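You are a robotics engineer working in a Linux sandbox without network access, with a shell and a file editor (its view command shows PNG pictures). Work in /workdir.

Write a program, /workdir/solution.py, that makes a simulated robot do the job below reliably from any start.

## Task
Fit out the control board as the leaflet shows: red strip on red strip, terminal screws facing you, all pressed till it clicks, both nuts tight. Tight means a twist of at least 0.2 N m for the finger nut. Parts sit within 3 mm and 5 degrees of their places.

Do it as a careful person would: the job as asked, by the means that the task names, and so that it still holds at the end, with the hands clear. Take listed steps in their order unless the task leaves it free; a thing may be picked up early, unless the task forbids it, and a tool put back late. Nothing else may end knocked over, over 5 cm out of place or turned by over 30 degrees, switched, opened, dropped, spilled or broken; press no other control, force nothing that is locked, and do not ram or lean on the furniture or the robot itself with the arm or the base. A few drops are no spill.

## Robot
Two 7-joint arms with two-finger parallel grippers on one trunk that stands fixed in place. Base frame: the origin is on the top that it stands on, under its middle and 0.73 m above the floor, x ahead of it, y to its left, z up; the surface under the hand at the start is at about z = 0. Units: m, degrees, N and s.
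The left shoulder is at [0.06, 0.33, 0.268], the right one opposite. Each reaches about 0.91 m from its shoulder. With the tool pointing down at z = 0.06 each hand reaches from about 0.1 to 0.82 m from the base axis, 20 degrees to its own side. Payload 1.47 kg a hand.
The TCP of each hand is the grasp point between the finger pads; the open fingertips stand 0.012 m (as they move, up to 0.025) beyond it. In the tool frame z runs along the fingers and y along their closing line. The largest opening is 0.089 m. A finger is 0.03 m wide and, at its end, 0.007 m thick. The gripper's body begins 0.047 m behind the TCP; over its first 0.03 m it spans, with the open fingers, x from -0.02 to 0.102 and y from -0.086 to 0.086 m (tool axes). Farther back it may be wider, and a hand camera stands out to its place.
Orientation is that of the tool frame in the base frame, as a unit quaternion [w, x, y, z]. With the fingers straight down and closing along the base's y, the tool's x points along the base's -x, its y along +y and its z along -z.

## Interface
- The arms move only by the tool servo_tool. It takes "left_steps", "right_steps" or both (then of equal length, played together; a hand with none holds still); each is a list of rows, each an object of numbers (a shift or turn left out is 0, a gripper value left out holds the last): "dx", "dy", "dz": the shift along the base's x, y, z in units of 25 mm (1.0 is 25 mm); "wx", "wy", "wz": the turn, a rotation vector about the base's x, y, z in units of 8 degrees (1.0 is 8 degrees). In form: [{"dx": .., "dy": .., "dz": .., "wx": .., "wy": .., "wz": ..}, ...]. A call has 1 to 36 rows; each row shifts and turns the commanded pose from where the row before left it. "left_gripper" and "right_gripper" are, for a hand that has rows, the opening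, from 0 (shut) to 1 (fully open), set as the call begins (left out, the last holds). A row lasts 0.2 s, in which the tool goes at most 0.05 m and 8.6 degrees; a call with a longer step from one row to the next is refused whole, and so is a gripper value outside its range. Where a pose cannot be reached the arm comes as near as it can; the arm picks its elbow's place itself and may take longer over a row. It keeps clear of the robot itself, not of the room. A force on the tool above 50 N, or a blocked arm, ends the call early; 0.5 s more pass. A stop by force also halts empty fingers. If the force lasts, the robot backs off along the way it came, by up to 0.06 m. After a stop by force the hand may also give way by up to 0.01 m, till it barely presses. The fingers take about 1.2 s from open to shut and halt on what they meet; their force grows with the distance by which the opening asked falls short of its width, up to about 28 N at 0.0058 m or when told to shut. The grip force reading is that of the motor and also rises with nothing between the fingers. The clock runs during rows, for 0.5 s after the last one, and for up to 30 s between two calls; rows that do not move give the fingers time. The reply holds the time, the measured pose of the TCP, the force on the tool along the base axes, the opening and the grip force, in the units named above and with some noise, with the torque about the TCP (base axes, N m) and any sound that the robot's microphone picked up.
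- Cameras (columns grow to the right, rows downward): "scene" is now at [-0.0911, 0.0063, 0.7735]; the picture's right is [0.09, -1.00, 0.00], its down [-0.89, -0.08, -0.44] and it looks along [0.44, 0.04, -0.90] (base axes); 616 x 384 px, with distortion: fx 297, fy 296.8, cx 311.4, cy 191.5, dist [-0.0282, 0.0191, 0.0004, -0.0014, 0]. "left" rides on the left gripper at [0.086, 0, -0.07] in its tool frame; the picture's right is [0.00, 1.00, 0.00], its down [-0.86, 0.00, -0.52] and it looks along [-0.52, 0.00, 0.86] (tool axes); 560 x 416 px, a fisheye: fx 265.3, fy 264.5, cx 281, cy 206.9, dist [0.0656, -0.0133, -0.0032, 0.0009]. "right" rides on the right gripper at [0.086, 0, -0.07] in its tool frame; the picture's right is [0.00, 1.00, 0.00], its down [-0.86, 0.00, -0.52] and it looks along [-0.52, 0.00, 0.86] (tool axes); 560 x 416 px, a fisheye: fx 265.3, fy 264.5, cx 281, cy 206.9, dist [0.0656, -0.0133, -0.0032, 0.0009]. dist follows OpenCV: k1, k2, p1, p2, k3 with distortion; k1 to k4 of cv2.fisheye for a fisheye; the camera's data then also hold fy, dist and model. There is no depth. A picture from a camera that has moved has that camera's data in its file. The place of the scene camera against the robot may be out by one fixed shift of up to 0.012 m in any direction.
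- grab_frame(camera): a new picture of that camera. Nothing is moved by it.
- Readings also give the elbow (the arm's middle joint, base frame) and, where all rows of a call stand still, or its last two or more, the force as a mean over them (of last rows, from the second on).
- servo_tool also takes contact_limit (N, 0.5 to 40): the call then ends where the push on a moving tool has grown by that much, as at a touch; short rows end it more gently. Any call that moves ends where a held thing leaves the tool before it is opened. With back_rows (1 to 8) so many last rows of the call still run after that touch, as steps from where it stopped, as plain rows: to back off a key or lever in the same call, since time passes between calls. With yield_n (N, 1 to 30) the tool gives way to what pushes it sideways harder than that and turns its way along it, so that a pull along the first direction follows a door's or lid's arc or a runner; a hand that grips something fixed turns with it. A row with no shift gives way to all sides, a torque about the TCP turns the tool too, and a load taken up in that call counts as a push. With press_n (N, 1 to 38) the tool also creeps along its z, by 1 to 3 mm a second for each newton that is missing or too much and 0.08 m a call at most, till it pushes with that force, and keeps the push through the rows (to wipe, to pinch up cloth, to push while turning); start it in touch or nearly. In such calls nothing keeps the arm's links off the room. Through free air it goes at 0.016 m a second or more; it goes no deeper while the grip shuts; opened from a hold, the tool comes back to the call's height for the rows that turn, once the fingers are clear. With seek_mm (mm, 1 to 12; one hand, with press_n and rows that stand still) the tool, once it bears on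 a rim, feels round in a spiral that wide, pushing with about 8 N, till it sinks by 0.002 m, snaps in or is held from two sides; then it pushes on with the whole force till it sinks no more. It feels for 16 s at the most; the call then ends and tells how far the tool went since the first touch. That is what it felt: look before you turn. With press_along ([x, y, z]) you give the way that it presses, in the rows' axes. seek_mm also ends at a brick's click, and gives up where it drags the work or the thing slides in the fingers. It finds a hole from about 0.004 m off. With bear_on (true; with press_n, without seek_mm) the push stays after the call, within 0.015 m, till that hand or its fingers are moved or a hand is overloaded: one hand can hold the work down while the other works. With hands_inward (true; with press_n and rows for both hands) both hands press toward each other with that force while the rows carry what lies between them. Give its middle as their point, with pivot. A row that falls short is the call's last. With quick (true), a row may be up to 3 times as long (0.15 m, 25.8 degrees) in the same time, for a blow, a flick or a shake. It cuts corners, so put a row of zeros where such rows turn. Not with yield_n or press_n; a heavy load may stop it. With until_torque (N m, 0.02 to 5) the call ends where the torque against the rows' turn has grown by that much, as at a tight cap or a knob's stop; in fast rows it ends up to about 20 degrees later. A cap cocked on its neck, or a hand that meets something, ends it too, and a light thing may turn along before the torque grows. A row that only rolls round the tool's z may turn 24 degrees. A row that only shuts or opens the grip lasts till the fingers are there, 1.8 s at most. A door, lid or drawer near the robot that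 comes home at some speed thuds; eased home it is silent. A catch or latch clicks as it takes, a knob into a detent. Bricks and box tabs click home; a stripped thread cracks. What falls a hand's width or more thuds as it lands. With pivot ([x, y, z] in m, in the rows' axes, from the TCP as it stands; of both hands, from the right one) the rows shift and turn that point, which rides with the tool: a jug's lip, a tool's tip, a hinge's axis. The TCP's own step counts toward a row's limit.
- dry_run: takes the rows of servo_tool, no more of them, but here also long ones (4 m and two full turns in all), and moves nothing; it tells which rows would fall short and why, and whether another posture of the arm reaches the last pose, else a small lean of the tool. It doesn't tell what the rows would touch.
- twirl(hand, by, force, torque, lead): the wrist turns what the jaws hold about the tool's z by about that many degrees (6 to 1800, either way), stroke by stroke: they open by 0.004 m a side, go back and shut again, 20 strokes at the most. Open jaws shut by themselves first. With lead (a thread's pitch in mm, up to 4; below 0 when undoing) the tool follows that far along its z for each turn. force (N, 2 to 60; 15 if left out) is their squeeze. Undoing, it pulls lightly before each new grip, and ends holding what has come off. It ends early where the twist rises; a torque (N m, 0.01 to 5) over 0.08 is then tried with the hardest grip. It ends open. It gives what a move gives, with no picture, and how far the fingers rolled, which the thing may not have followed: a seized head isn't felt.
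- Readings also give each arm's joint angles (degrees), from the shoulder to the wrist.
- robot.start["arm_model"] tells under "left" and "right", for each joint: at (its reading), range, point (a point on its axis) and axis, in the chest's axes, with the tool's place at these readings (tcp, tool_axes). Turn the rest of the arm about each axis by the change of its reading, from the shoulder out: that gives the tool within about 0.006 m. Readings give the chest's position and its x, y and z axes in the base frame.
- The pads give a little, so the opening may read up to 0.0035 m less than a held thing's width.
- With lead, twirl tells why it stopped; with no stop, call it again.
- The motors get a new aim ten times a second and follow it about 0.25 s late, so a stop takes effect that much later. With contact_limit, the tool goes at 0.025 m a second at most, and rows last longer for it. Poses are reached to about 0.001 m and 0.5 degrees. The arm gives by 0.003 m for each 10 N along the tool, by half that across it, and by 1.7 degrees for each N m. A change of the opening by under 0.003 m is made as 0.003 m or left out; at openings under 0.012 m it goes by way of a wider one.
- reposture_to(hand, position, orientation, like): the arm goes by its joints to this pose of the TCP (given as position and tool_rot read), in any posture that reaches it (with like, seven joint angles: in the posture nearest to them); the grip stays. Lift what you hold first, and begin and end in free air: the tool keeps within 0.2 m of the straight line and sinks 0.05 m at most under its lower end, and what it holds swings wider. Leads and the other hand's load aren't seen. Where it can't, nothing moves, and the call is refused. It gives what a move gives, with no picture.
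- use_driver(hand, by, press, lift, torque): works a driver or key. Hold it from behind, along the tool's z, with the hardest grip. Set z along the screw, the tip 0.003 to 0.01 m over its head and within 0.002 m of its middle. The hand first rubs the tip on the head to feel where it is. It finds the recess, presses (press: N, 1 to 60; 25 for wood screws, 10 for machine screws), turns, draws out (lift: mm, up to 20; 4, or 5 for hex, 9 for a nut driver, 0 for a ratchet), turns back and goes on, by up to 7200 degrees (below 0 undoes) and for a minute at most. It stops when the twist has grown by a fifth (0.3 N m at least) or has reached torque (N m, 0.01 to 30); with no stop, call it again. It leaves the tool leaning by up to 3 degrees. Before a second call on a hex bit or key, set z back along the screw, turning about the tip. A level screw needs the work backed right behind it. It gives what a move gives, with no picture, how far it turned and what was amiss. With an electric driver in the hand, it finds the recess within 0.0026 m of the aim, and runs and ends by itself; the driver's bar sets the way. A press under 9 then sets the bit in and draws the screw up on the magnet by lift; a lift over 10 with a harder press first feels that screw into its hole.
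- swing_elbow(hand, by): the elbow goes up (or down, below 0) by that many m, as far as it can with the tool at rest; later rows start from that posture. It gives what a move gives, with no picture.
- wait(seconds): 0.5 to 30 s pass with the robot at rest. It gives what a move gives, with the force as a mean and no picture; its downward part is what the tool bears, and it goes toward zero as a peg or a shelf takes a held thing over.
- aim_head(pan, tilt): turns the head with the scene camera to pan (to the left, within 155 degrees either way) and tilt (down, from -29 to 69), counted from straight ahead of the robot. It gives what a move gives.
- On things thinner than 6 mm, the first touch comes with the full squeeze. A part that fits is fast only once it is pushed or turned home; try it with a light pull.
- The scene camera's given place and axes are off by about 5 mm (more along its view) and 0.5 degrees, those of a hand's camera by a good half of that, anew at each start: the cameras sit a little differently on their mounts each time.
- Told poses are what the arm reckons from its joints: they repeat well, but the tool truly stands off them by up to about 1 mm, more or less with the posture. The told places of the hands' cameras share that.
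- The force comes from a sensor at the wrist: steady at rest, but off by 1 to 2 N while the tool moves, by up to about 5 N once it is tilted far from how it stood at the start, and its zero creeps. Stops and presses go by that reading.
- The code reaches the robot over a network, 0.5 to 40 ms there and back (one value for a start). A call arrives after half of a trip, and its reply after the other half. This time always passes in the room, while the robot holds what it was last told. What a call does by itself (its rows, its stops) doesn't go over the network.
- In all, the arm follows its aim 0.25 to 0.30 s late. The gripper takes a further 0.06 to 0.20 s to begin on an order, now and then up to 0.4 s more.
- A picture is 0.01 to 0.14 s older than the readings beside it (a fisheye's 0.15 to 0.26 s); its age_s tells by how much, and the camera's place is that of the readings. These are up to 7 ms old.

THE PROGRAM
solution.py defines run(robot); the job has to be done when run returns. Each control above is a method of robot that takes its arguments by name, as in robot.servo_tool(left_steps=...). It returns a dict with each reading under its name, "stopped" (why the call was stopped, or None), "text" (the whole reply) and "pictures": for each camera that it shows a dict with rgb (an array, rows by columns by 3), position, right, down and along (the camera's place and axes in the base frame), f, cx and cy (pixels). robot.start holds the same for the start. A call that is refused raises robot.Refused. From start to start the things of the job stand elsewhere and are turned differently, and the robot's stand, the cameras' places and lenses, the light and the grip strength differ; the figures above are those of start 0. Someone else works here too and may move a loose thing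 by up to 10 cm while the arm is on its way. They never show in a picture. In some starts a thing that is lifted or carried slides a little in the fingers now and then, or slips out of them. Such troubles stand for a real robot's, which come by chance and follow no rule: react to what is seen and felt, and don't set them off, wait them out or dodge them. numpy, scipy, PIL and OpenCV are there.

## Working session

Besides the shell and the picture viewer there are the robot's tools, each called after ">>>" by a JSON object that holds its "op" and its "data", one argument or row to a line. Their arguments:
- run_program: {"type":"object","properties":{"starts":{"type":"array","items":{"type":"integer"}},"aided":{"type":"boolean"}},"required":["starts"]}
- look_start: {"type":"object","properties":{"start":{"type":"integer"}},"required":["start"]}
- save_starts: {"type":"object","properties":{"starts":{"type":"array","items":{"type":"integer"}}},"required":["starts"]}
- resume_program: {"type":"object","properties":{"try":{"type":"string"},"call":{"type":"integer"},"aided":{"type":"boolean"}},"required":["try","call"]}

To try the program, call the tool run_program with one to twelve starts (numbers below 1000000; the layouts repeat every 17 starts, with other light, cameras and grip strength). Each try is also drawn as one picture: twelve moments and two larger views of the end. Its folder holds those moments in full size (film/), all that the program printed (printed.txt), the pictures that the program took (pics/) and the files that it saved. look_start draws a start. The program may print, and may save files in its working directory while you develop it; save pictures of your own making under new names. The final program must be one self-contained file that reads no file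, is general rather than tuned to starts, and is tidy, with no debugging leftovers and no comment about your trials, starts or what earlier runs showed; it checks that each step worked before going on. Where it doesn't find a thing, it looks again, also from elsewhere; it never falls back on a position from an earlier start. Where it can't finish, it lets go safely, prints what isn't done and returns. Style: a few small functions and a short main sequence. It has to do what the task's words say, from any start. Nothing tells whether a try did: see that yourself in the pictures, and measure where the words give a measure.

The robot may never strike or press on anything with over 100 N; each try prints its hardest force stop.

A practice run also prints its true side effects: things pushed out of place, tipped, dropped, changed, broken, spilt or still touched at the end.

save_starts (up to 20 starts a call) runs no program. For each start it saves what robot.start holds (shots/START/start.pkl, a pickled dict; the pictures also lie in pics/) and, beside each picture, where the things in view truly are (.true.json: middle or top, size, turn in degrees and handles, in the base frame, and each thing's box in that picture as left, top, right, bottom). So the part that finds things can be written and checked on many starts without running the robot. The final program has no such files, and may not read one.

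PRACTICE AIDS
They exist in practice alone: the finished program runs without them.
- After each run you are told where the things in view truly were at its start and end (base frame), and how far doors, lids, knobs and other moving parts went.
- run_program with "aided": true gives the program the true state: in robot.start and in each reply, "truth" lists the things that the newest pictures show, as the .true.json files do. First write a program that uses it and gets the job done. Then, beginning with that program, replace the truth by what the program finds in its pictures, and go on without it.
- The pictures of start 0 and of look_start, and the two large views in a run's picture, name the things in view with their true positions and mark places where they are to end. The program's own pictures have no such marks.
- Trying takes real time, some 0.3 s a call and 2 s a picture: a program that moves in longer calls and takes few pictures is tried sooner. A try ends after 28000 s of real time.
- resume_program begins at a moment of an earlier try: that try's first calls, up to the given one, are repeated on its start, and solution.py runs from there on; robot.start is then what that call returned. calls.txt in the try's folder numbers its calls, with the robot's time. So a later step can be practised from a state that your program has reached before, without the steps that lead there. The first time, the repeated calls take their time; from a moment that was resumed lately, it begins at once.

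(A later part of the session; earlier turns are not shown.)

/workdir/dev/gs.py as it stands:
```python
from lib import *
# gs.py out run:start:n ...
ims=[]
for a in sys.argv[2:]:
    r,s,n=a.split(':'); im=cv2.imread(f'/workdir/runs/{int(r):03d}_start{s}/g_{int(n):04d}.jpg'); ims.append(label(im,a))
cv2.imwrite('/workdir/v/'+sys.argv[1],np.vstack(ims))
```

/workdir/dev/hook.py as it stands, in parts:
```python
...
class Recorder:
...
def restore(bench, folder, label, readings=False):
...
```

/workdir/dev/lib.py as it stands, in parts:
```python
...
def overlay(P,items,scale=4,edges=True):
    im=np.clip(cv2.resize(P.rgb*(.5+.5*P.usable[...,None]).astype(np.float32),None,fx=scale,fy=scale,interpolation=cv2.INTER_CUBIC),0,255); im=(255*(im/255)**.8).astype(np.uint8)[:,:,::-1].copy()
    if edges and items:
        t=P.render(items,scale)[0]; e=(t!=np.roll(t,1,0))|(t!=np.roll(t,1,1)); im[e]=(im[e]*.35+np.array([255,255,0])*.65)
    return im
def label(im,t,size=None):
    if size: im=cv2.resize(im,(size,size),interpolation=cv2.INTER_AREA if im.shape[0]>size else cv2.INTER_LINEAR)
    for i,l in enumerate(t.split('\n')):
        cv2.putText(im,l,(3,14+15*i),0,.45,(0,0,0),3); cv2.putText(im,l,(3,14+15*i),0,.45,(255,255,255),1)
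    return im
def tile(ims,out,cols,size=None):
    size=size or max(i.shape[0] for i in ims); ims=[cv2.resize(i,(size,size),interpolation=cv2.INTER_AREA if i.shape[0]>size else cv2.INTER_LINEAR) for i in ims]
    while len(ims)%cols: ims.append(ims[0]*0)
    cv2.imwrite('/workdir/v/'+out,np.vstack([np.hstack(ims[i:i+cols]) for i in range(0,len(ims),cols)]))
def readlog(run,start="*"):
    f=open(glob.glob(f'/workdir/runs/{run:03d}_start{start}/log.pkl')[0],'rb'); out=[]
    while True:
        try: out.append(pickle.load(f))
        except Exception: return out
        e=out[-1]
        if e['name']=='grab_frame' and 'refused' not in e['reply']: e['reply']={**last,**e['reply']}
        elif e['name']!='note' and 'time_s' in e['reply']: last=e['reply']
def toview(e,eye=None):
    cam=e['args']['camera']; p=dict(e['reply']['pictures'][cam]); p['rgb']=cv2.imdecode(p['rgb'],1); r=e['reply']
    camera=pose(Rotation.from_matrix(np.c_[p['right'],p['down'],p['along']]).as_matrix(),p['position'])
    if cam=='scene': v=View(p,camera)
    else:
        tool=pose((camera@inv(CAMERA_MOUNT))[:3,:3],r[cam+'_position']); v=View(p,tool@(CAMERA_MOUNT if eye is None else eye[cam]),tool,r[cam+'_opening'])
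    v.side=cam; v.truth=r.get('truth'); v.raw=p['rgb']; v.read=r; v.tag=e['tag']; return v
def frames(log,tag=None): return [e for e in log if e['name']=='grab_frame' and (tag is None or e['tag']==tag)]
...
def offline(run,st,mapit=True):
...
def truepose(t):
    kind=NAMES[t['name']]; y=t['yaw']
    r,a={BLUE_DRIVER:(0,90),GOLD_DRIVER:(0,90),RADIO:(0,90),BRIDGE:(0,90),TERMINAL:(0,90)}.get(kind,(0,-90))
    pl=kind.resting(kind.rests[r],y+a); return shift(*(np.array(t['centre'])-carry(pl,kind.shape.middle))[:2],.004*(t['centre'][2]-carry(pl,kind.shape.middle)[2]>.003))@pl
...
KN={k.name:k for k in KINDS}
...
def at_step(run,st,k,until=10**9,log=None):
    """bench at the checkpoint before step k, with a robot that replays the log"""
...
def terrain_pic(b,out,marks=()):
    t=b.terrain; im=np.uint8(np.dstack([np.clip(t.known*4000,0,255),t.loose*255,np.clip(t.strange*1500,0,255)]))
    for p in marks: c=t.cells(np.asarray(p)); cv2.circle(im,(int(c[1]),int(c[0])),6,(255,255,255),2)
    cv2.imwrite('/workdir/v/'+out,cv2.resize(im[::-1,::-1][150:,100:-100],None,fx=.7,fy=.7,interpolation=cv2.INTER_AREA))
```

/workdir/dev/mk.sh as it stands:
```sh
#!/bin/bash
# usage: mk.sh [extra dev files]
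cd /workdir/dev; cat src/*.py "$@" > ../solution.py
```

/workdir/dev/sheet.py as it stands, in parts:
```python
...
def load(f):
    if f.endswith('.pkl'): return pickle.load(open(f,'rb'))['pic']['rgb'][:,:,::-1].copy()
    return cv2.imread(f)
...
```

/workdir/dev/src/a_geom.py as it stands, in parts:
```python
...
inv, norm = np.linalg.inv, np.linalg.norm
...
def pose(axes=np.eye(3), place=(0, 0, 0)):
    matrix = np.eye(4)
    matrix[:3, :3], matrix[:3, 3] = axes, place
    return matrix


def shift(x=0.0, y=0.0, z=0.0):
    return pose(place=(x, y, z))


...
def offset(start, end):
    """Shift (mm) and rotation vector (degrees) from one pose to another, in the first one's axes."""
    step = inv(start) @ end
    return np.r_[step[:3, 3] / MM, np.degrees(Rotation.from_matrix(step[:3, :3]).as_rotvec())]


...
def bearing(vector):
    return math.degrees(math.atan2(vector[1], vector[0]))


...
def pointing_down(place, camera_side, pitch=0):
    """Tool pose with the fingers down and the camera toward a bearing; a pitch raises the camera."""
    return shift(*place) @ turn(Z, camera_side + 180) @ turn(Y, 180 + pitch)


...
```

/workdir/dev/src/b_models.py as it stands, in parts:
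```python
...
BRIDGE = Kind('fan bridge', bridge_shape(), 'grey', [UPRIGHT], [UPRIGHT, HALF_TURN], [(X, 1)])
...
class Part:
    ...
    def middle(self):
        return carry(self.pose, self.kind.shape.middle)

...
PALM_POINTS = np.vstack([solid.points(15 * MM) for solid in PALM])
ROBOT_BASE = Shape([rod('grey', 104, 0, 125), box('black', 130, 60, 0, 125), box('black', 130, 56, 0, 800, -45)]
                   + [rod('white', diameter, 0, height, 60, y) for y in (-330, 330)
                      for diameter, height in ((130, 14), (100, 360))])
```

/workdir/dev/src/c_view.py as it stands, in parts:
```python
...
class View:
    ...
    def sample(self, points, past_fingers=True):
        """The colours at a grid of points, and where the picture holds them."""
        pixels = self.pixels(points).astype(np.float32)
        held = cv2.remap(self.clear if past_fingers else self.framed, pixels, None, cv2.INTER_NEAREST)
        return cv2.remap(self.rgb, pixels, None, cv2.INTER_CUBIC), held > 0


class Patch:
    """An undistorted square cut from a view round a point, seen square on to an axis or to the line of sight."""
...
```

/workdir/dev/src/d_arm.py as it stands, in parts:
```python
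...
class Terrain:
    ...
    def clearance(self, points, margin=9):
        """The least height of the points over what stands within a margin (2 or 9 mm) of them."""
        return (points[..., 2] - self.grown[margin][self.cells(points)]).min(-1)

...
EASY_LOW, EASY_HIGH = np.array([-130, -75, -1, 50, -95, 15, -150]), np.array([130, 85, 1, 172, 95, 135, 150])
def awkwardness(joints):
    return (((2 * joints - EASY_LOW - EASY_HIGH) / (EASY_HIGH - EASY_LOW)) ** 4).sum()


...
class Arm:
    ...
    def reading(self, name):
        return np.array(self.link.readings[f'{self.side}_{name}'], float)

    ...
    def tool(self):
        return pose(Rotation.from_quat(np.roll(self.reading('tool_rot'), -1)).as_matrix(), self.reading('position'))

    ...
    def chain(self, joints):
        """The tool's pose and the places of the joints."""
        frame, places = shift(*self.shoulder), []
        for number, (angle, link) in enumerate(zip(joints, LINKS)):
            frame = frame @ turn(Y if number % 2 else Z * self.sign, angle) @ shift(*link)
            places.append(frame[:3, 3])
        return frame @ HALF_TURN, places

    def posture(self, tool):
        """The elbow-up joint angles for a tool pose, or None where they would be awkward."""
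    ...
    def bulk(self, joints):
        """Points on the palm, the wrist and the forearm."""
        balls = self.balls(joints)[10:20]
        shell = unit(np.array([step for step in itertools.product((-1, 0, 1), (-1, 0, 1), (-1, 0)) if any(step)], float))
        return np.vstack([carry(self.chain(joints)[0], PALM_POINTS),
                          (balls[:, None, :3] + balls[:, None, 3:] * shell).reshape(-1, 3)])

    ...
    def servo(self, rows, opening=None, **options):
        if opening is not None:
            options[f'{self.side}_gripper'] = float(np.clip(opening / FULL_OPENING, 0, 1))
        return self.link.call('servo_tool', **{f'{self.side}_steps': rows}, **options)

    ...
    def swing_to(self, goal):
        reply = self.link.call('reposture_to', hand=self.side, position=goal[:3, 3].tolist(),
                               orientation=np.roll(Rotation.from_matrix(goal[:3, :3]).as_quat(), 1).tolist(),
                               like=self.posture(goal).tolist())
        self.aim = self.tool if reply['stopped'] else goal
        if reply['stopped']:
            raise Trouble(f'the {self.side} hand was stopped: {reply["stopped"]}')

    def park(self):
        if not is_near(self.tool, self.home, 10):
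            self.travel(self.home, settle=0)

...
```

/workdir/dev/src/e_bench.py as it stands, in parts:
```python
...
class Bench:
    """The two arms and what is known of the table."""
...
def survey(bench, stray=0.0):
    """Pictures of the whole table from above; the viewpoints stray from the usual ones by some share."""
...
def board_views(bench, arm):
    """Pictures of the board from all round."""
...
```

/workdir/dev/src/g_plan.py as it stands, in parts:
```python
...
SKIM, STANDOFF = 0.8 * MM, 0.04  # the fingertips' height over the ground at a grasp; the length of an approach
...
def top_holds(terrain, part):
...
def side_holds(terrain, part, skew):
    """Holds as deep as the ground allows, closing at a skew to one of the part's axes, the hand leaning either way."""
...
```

```bash
cd /workdir/dev; python - <<'E'
from lib import *
log=readlog(16,1); e=[e for e in log if e['n']==119 and e['name']!='note'][0]; print(e['args'])
b=at_step(16,1,1,log=log); terrain_pic(b,'t1.png',[(0.329,-0.344,0),(0.36,-0.188,0),(0.257,0.289,0),(.45,.166,0)])
E
cat > x6.py <<'E'
def follow(arm, goal):
    end = arm.posture(goal); start = arm.joints
    for count in range(2, 80):
        poses = [arm.chain(j)[0] for j in np.linspace(start, end, count)]; poses[0], poses[-1] = arm.aim, goal
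        steps = [np.r_[(b - a)[:3, 3] / 0.025, a[:3, :3] @ offset(a, b)[3:] / 8] for a, b in zip(poses, poses[1:])]
        if (norm(np.reshape(steps, (-1, 2, 3)), axis=-1) < (1.9, 1.05)).all(): break
    t = arm.link.readings['time_s']
    for k in range(0, len(steps), 36):
        r = arm.servo([dict(zip(('dx', 'dy', 'dz', 'wx', 'wy', 'wz'), s)) for s in steps[k:k + 36]])
    arm.aim = goal
    print(arm.side, len(steps), round(r['time_s'] - t, 1), offset(goal, arm.tool).round(0), (arm.joints - end).round(), [l[:150] for l in r['text'].splitlines() if 'reach' in l or 'stop' in l], flush=True)
def run(robot):
    import pickle
    robot = Recorder(robot); bench = Bench(robot); restore(bench, '/workdir/runs/016_start1', 's1'); L, R = bench.arms
    f = open('/workdir/runs/016_start1/log.pkl', 'rb')
    while (e := pickle.load(f))['n'] != 119 or e['name'] == 'note': pass
    A = e['args']; goal = pose(Rotation.from_quat(np.roll(A['orientation'], -1)).as_matrix(), A['position']); here = L.tool
    for g in (goal, shift(z=.02) @ goal, shift(z=.05) @ goal, shift(y=.1) @ goal, shift(z=.1) @ goal):
        try: L.swing_to(g); print('ok', g[:3, 3]); L.swing_to(here)
        except Trouble as t: print(g[:3, 3], t)
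    follow(L, goal)
    Arm.swing_to, old = follow, Arm.swing_to
    L.load = None
    survey(bench); board_views(bench, L); board_views(bench, R); L.park(); R.park()
    for z in (0.03, 0.015, -0.01):
        try: old(R, pointing_down((.15, -.5, z), 0)); print('low ok', z, R.tool[:3, 3], R.reading('ft_force')); old(R, R.home)
        except Trouble as t: print(z, t)
E
./mk.sh hook.py x6.py
```

```text
{'hand': 'left', 'position': [0.35984698409716576, -0.18811464612909756, 0.10427522339753129], 'orientation': [0.38890488084115116, 0.395250309402538, 0.8194140673794077, 0.14522662550601204], 'like': [71.52044704794594, 27.17337616224677, 0.0, 111.70620337151105, -73.73065548283128, 46.07104562086046, -102.95182096159894]}
```

>>> {"op": "resume_program", "data": {
  "try": "016_start1",
  "call": 118
}}

```text
start 1: the program crashed; ended at 341 s after 73 calls; force stops 0; side effects: cb driver0 is still touched; picture: runs/017_start1/film.png
truly, at the start (base frame, m): bridge pillar middle [0.133, 0.128, 0.013], turned 15.0 degrees; bridge pillar middle [0.53, 0.229, 0.013], turned -61.0 degrees; fan bridge middle [0.305, 0.201, 0.007], turned -14.0 degrees; blue motor driver middle [0.333, -0.334, 0.007], turned 79.0 degrees; blue motor driver middle [0.223, -0.073, 0.007], turned -131.0 degrees; blue motor driver middle [0.196, 0.099, 0.007], turned 123.0 degrees; blue motor driver middle [0.12, 0.07, 0.007], turned -134.0 degrees; gold motor driver middle [0.141, -0.255, 0.007], turned 64.0 degrees; gold motor driver middle [0.178, -0.062, 0.007], turned 43.0 degrees; radio module middle [0.309, 0.346, 0.007], turned -125.0 degrees; ten amp fuse middle [0.2, -0.317, 0.002], turned 148.0 degrees; fifteen amp fuse middle [0.393, -0.191, 0.006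], turned -88.0 degrees; twenty amp fuse middle [0.482, -0.306, 0.002], turned -156.0 degrees; terminal block middle [0.189, 0.001, 0.006], turned 16.0 degrees; terminal block middle [0.435, 0.086, 0.006], turned -83.0 degrees; terminal block middle [0.301, -0.22, 0.006], turned -1.0 degrees
truly, at the end (base frame, m): bridge pillar middle [0.133, 0.128, 0.013], turned 15.0 degrees; bridge pillar middle [0.53, 0.229, 0.013], turned -61.0 degrees; fan bridge middle [0.305, 0.201, 0.007], turned -14.0 degrees; blue motor driver middle [0.261, 0.568, 0.311], turned 49.0 degrees; blue motor driver middle [0.223, -0.073, 0.007], turned -131.0 degrees; blue motor driver middle [0.196, 0.099, 0.007], turned 123.0 degrees; blue motor driver middle [0.374, 0.09, 0.024], turned -90.0 degrees; gold motor driver middle [0.141, -0.255, 0.007], turned 64.0 degrees; gold motor driver middle [0.178, -0.062, 0.007], turned 43.0 degrees; radio module middle [0.309, 0.346, 0.007], turned -125.0 degrees; ten amp fuse middle [0.2, -0.317, 0.002], turned 148.0 degrees; fifteen amp fuse middle [0.393, -0.191, 0.006], turned -88.0 degrees; twenty amp fuse middle [0.482, -0.306, 0.002], turned -156.0 degrees; terminal block middle [0.189, 0.001, 0.006], turned 16.0 degrees; terminal block middle [0.435, 0.086, 0.006], turned -83.0 degrees; terminal block middle [0.301, -0.22, 0.006], turned -1.0 degrees
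  1. -14.   0.   5.  -5.  -2.] []
left 29 6.5 [-0. -1.  0. -0. -0. -0.] [11. -0. -9. -1. -9.  4.  7.] []
left 9 2.6 [-0.  0.  0. -0. -0.  0.] [ 56. -19. -38.  -4. -51.  19.  45.] []
left 15 3.7 [ 1.  0. -0.  0. -0. -0.] [ 55. -18. -42.  -1. -43.   5.  40.] []
left 28 6.3 [1. 1. 0. 0. 0. 0.] [ 37.  -6. -27.  -3. -21.  13.  22.] []
left 8 3.0 [ 1.  1.  0. -0.  0.  0.] [ 5.  0. -4. -0. -2.  0.  2.] []
left 9 2.4 [ 0. -1.  0.  0. -0. -0.] [ 70. -21. -44.  -3. -33.  13.  35.] []
right 13 3.3 [-0. -1. -1. -0.  0. -0.] [-47. -16.  43.  -0.  56.   2. -43.] []
right 7 2.0 [-1. -1. -0.  0.  0. -0.] [ 0. -0. -0.  0.  0.  0. -0.] []
right 14 3.4 [ 1. -0. -0.  0. -0.  0.] [-7.  0.  6. -1.  4.  2. -4.] []
right 28 6.3 [-0.  1. -1. -0. -0.  0.] [-23.  -3.  18.   0.  16.  -2. -15.] []
right 8 3.0 [ 1. -0. -1. -0. -0.  0.] [-57. -17.  43.  -1.  34.   5. -34.] []
right 10 3.4 [-1. -1. -1.  0.  0.  0.] [10. -0. -7.  0. -4.  0.  4.] []
left 27 6.1 [-0.  0.  0.  0. -0.  0.] [101. -40. -97.  -3. -44.  12.  32.] []
left 10 2.7 [-0. -1.  0.  0.  0.  0.] [ 80. -14. -80.  -1. -25.   3.  19.] []
left 8 2.3 [-0. -1.  0. -0. -0.  0.] [ 54.  -6. -55.  -0. -17.   2.  13.] []
left 8 2.5 [ 0. -0. -0. -0.  0.  0.] [ 42.  -1. -42.   0.  -5.  -0.   3.] []
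left 8 2.2 [ 0.  1.  0. -0. -0.  0.] [ 45.   2. -46.  -0.   8.   0.  -6.] []
left 17 4.9 [1. 2. 0. 0. 0. 0.] [ 79. -28. -46.  -3. -38.  18.  42.] []
right 27 7.0 [-0. -0. -1.  0. -0. -0.] [-25.   0.  25.  -0.  -1.   0.   1.] []
right 8 2.2 [ 0. -0. -1.  0. -0.  0.] [-21.   0.  21.  -0.  -1.   0.   1.] []
right 8 2.2 [ 0.  0. -0. -0.  0. -0.] [-24.  -0.  24.   0.   2.  -0.  -1.] []
right 8 2.2 [-0. -0. -0.  0. -0.  0.] [-28.   0.  28.  -0.  -1.  -0.   1.] []
right 8 2.4 [-1. -1. -1. -0.  0.  0.] [-22.   1.  22.  -1.  -6.   1.   4.] []
right 19 5.2 [-0. -1.  0. -0.  0.  0.] [ 42.  -6. -30.  -1. -17.   3.  19.] []
Traceback (most recent call last):
  File "solution.py", line 1817, in run
    try: old(R, pointing_down((.15, -.5, z), 0)); print('low ok', z, R.tool[:3, 3], R.reading('ft_force')); old(R, R.home)
         ~~~^^^^^^^^^^^^^^^^^^^^^^^^^^^^^^^^^^^^
  File "solution.py", line 891, in swing_to
    like=self.posture(goal).tolist())
         ^^^^^^^^^^^^^^^^^^^^^^^^^
AttributeError: 'NoneType' object has no attribute 'tolist'
```

```bash
cd /workdir; head -9 runs/017_start1/printed.txt | cut -c1-330
```

```text
[ 0.36  -0.188  0.104] reposture_to was refused: it found no way there; nothing moved
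[ 0.36  -0.188  0.124] reposture_to was refused: it found no way there; nothing moved
[ 0.36  -0.188  0.154] reposture_to was refused: it found no way there; nothing moved
ok [ 0.36  -0.088  0.104]
[ 0.36  -0.188  0.204] reposture_to was refused: it found no way there; nothing moved
left 17 4.1 [ 0. -0. -0. -0.  0. -0.] [ 12.   1. -14.   0.   5.  -5.  -2.] []
left 29 6.5 [-0. -1.  0. -0. -0. -0.] [11. -0. -9. -1. -9.  4.  7.] []
left 9 2.6 [-0.  0.  0. -0. -0.  0.] [ 56. -19. -38.  -4. -51.  19.  45.] []
left 15 3.7 [ 1.  0. -0.  0. -0. -0.] [ 55. -18. -42.  -1. -43.   5.  40.] []
```

View /workdir/v/t1.png

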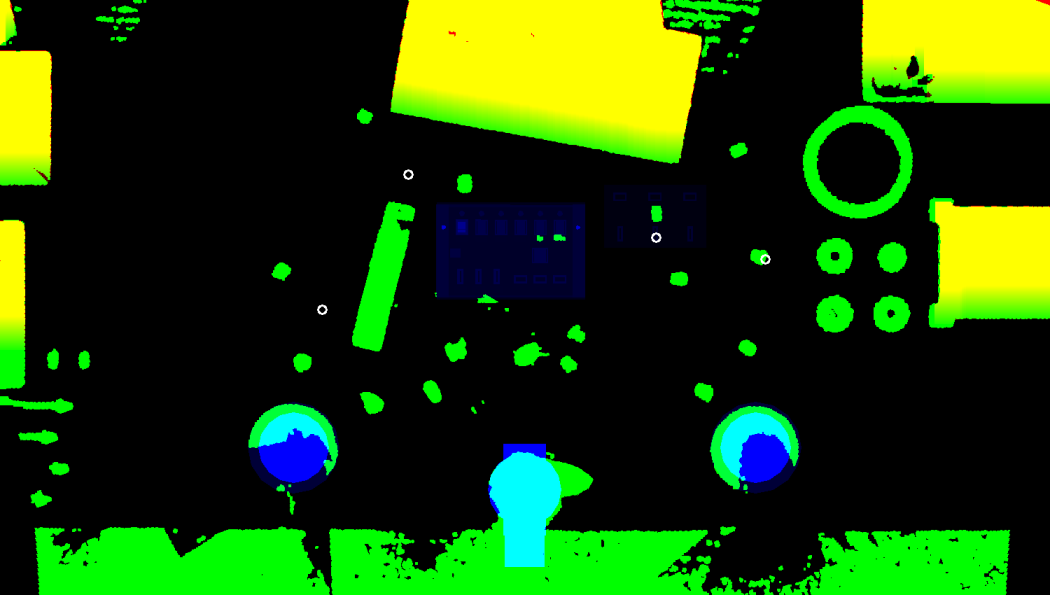

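View /workdir/runs/016_start1/film.png

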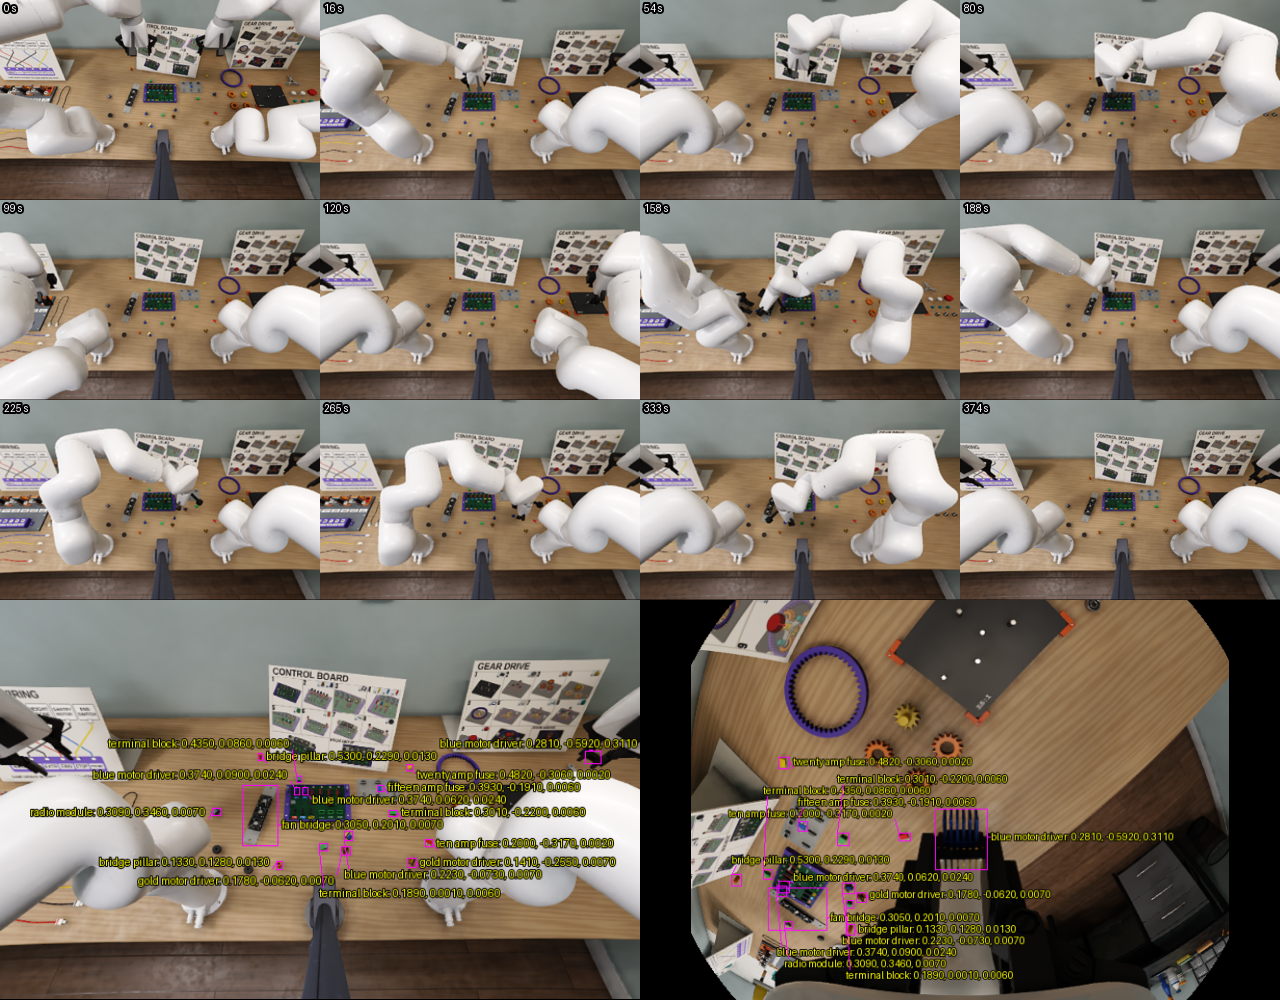

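```bash
cd /workdir/dev; python gs.py g1.png 16:5:89 16:0:92 16:1:171 16:2:328 16:2:139
```

```text
(no output)
```

View /workdir/v/g1.png

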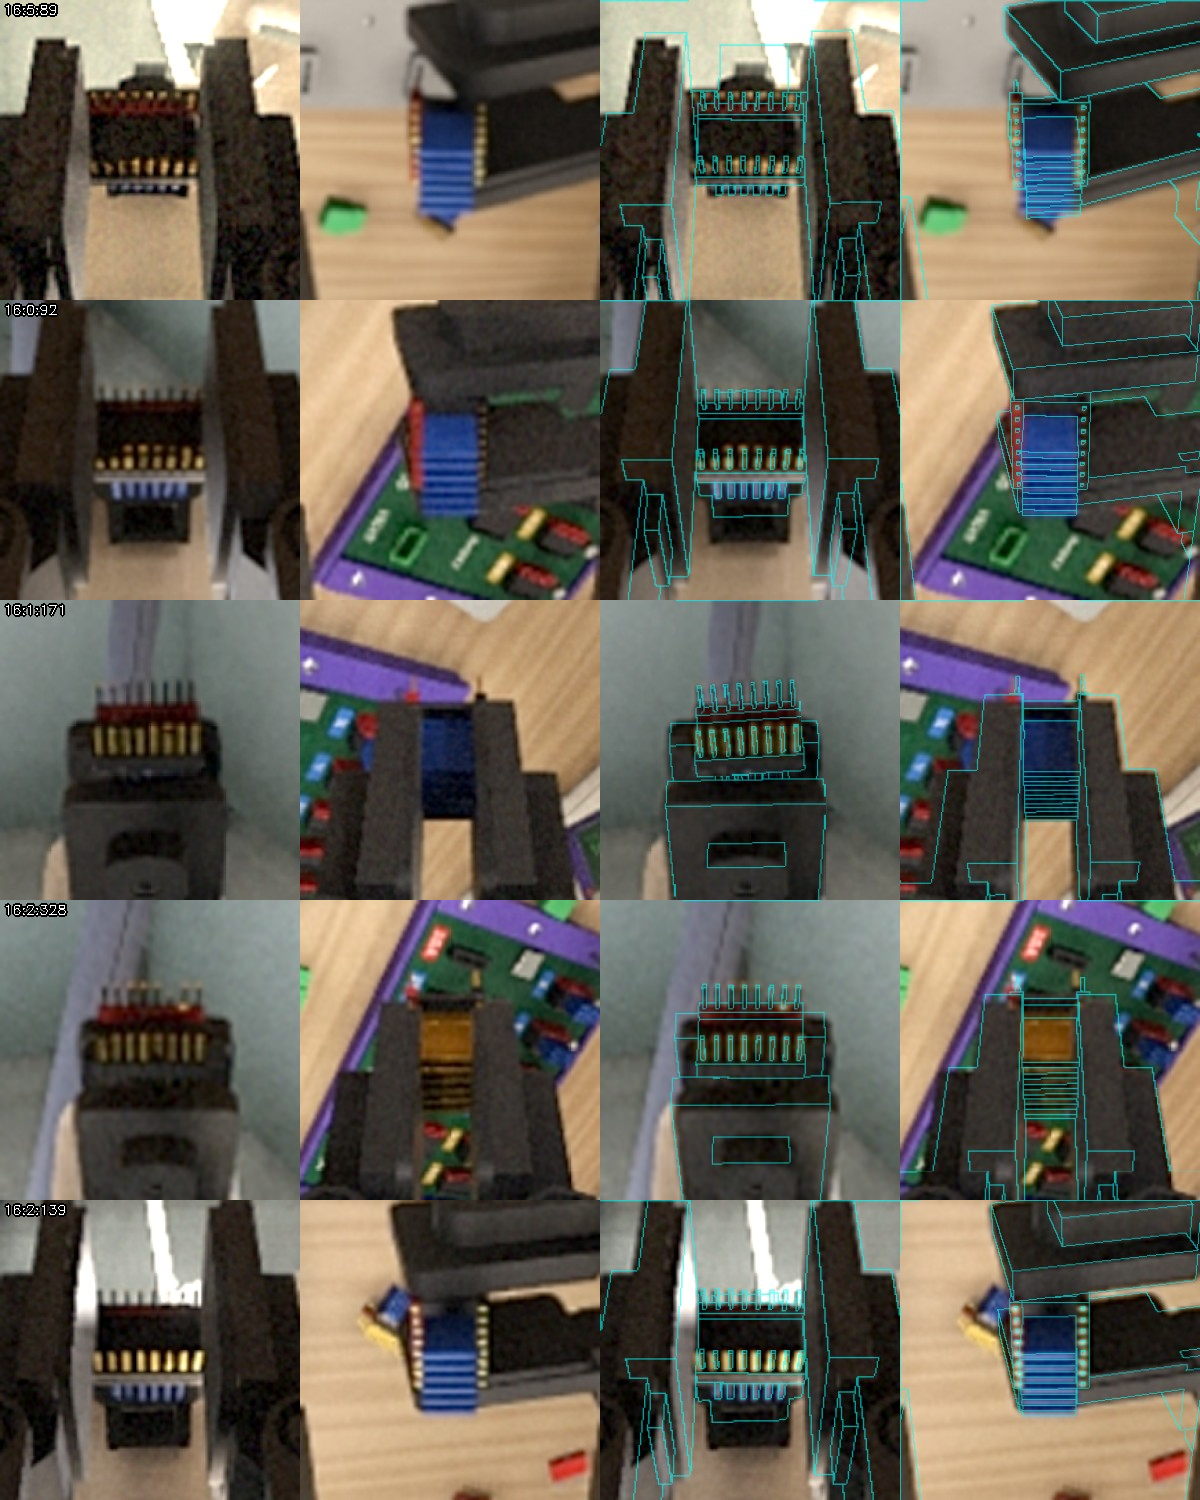

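```bash
cd /workdir/dev; cat > t_r.py <<'E'
from lib import *
import collections
H=[x for k in (0,1) for x in pickle.load(open(f'/workdir/v/hyp{k}.pkl','rb'))]
CASES=[(8,3,(.097,-.021)),(8,12,(.056,-.428)),(9,4,(.074,.048)),(9,9,(.093,.162))]
import lib
for run,st,xy in CASES:
    b=offline(run,st)
    parts=[Part(KN[x['true']],max([g for g in x['G'] if g['kind']==x['true']],key=lambda g:g['s2']+.1*g['g'])['pose']) for x in H if x['st']==st]+[Part(BRIDGE,truepose(t)) for t in b.truth if t['name']=='fan bridge']
    p=min(parts,key=lambda p:norm(p.middle[:2]-xy)); terrain_pic(b,f't_{st}.png',[p.middle])
    print(st,p.kind.name,p.middle,'yaw x',round(bearing(p.pose[:,0])))
    lo,hi=EASY_LOW.copy(),EASY_HIGH.copy(); EASY_LOW[:]=[-170,-110,-1,0,-170,-90,-170]; EASY_HIGH[:]=[170,112,1,179,170,170,170]
    out=[]
    for skew in (0,15,-15,30,-30,45):
        for h in itertools.chain(top_holds(b.terrain,p) if skew==0 else (),side_holds(b.terrain,p,skew)):
            if h.purpose=='pass' or h.opening-h.width<.01: continue
            for a in b.arms:
                j=a.posture(h.tool); j2=a.posture(shift(z=STANDOFF)@h.tool)
                if j is None or j2 is None: continue
                B=a.bulk(j); n=len(PALM_POINTS); c1,c2=b.terrain.clearance(B[:n]),b.terrain.clearance(B[n:]); c3=b.terrain.clearance(B[:n],2),b.terrain.clearance(B[n:],2)
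                if min(c3)>0: out.append((awkwardness(j)+3*(min(c1,c2)<.004),f'  {a.side[0]} skew {skew} pitch {math.degrees(math.asin(h.tool[2,0])):.0f} cam {bearing(h.tool[:,0]):.0f} {j.round()} clear {c1:.3f} {c2:.3f} cost {h.cost:.1f}'))
    EASY_LOW[:],EASY_HIGH[:]=lo,hi
    print(len(out)); print('\n'.join(o[1] for o in sorted(out)[:6]))
ims=[cv2.imread(f'/workdir/v/t_{st}.png')[200:,150:900] for _,st,_ in CASES]; cv2.imwrite('/workdir/v/t1.png',cv2.resize(np.vstack([np.hstack(ims[:2]),np.hstack(ims[2:])]),None,fx=.8,fy=.8))
E
export OMP_NUM_THREADS=1 OPENBLAS_NUM_THREADS=1; time python t_r.py
```

```text
3 blue driver [ 0.097 -0.021  0.007] yaw x -80
9
  l skew -30 pitch -25 cam -20 [ 73.  13.   0. 138.  27.  48.  31.] clear -0.001 0.105 cost 4.5
  l skew -15 pitch -25 cam -5 [ 72.  10.   0. 143.  35.  43.  38.] clear -0.000 0.105 cost 3.0
  r skew -15 pitch -25 cam -5 [ 70.   2.   0. 154.  41.  38.  39.] clear -0.000 0.105 cost 3.0
  r skew -30 pitch -25 cam -20 [ 71.  -1.   0. 159.  51.  33.  45.] clear -0.001 0.105 cost 4.5
  l skew 30 pitch 52 cam 130 [  72.   39.    0.  104.   17.   87. -167.] clear -0.001 0.057 cost 9.3
  l skew 45 pitch 52 cam -125 [  60.    6.    0.  161.  105.   48. -164.] clear 0.003 0.071 cost 6.8
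12 blue driver [ 0.056 -0.428  0.007] yaw x 46
0

4 20 A fuse [0.074 0.048 0.002] yaw x -158
4
  r skew 15 pitch 52 cam -143 [  71.   37.    0.  107.   26.   83. -161.] clear 0.014 0.071 cost 9.1
  r skew 30 pitch 52 cam -128 [  76.   41.    0.  100.   18.   89. -166.] clear 0.014 0.071 cost 10.3
  l skew 15 pitch 52 cam -143 [  52.    3.    0.  165.   80.   53. -165.] clear 0.014 0.071 cost 9.1
  l skew 30 pitch 52 cam -128 [  57.   -2.    0.  172.  101.   49. -168.] clear 0.014 0.003 cost 10.3
9 fan bridge [0.093 0.162 0.007] yaw x -19
0

real	0m15.531s
user	0m15.051s
sys	0m0.448s
```

View /workdir/v/t1.png

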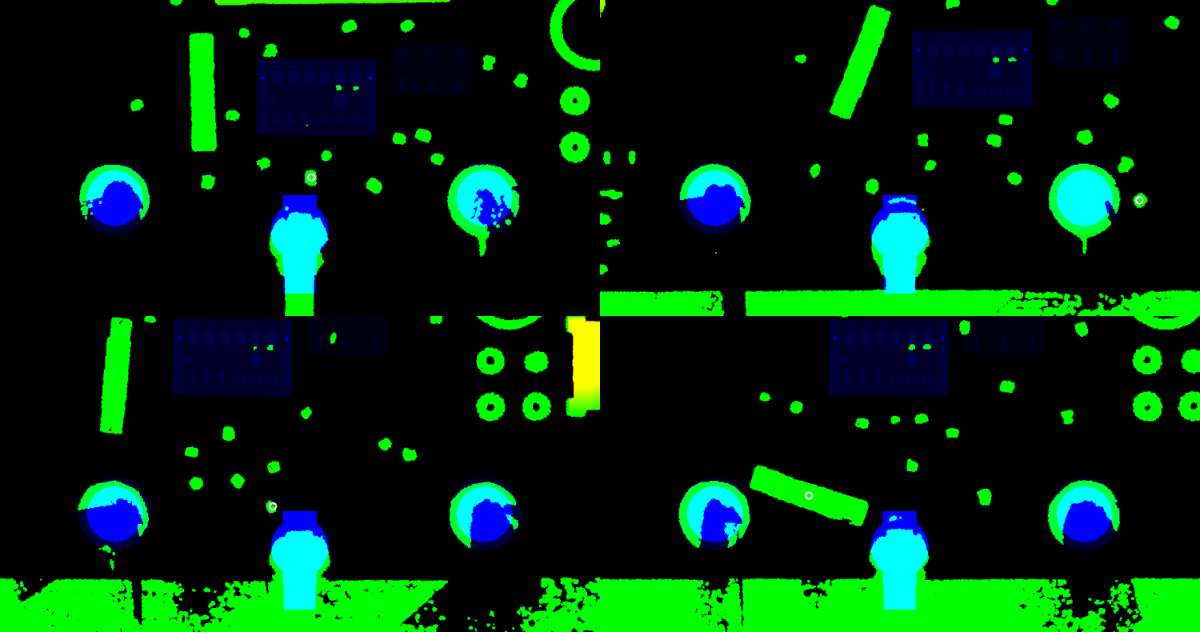

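```bash
cd /workdir/dev; cat > t_s.py <<'E'
from lib import *
b=offline(9,4,False); ims=[]
log=readlog(16,2); eye=None
V=b.views+[toview(e) for e in frames(log) if e['args']['camera']!='scene']
for pt,rad in (((0.0,0,.1),.16),((.06,-.33,.1),.17)):
    pt=np.array(pt); ok=[v for v in V if v.sample(pt+np.mgrid[-1:2,-1:2,:1].T[0]*.04,False)[1].all()]
    ok.sort(key=lambda v:v.camera[2,3]); print(len(ok),[v.camera[:3,3].round(2) for v in ok])
    for v in [ok[i] for i in np.linspace(0,len(ok)-1,4).astype(int)]:
        P=Patch(v,pt,rad,past_fingers=False); ims.append(label(overlay(P,[(ROBOT_BASE,pose())],2),str(v.camera[:3,3].round(2)),380))
tile(ims,'t1.png',4,380)
E
python t_s.py
```

```text
10 [array([ 0.45, -0.26,  0.06]), array([ 0.47, -0.31,  0.06]), array([ 0.36, -0.25,  0.1 ]), array([ 0.37, -0.3 ,  0.1 ]), array([0.28, 0.19, 0.1 ]), array([0.32, 0.21, 0.11]), array([ 0.3 , -0.39,  0.17]), array([ 0.28, -0.37,  0.18]), array([ 0.31, -0.34,  0.19]), array([ 0.33, -0.36,  0.19])]
11 [array([0.28, 0.19, 0.1 ]), array([0.32, 0.21, 0.11]), array([ 0.34, -0.26,  0.24]), array([ 0.35, -0.24,  0.28]), array([ 0.42, -0.11,  0.32]), array([ 0.35, -0.29,  0.33]), array([ 0.35, -0.29,  0.33]), array([ 0.19, -0.03,  0.34]), array([ 0.22, -0.58,  0.34]), array([ 0.22, -0.58,  0.34]), array([ 0.19, -0.03,  0.34])]
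```

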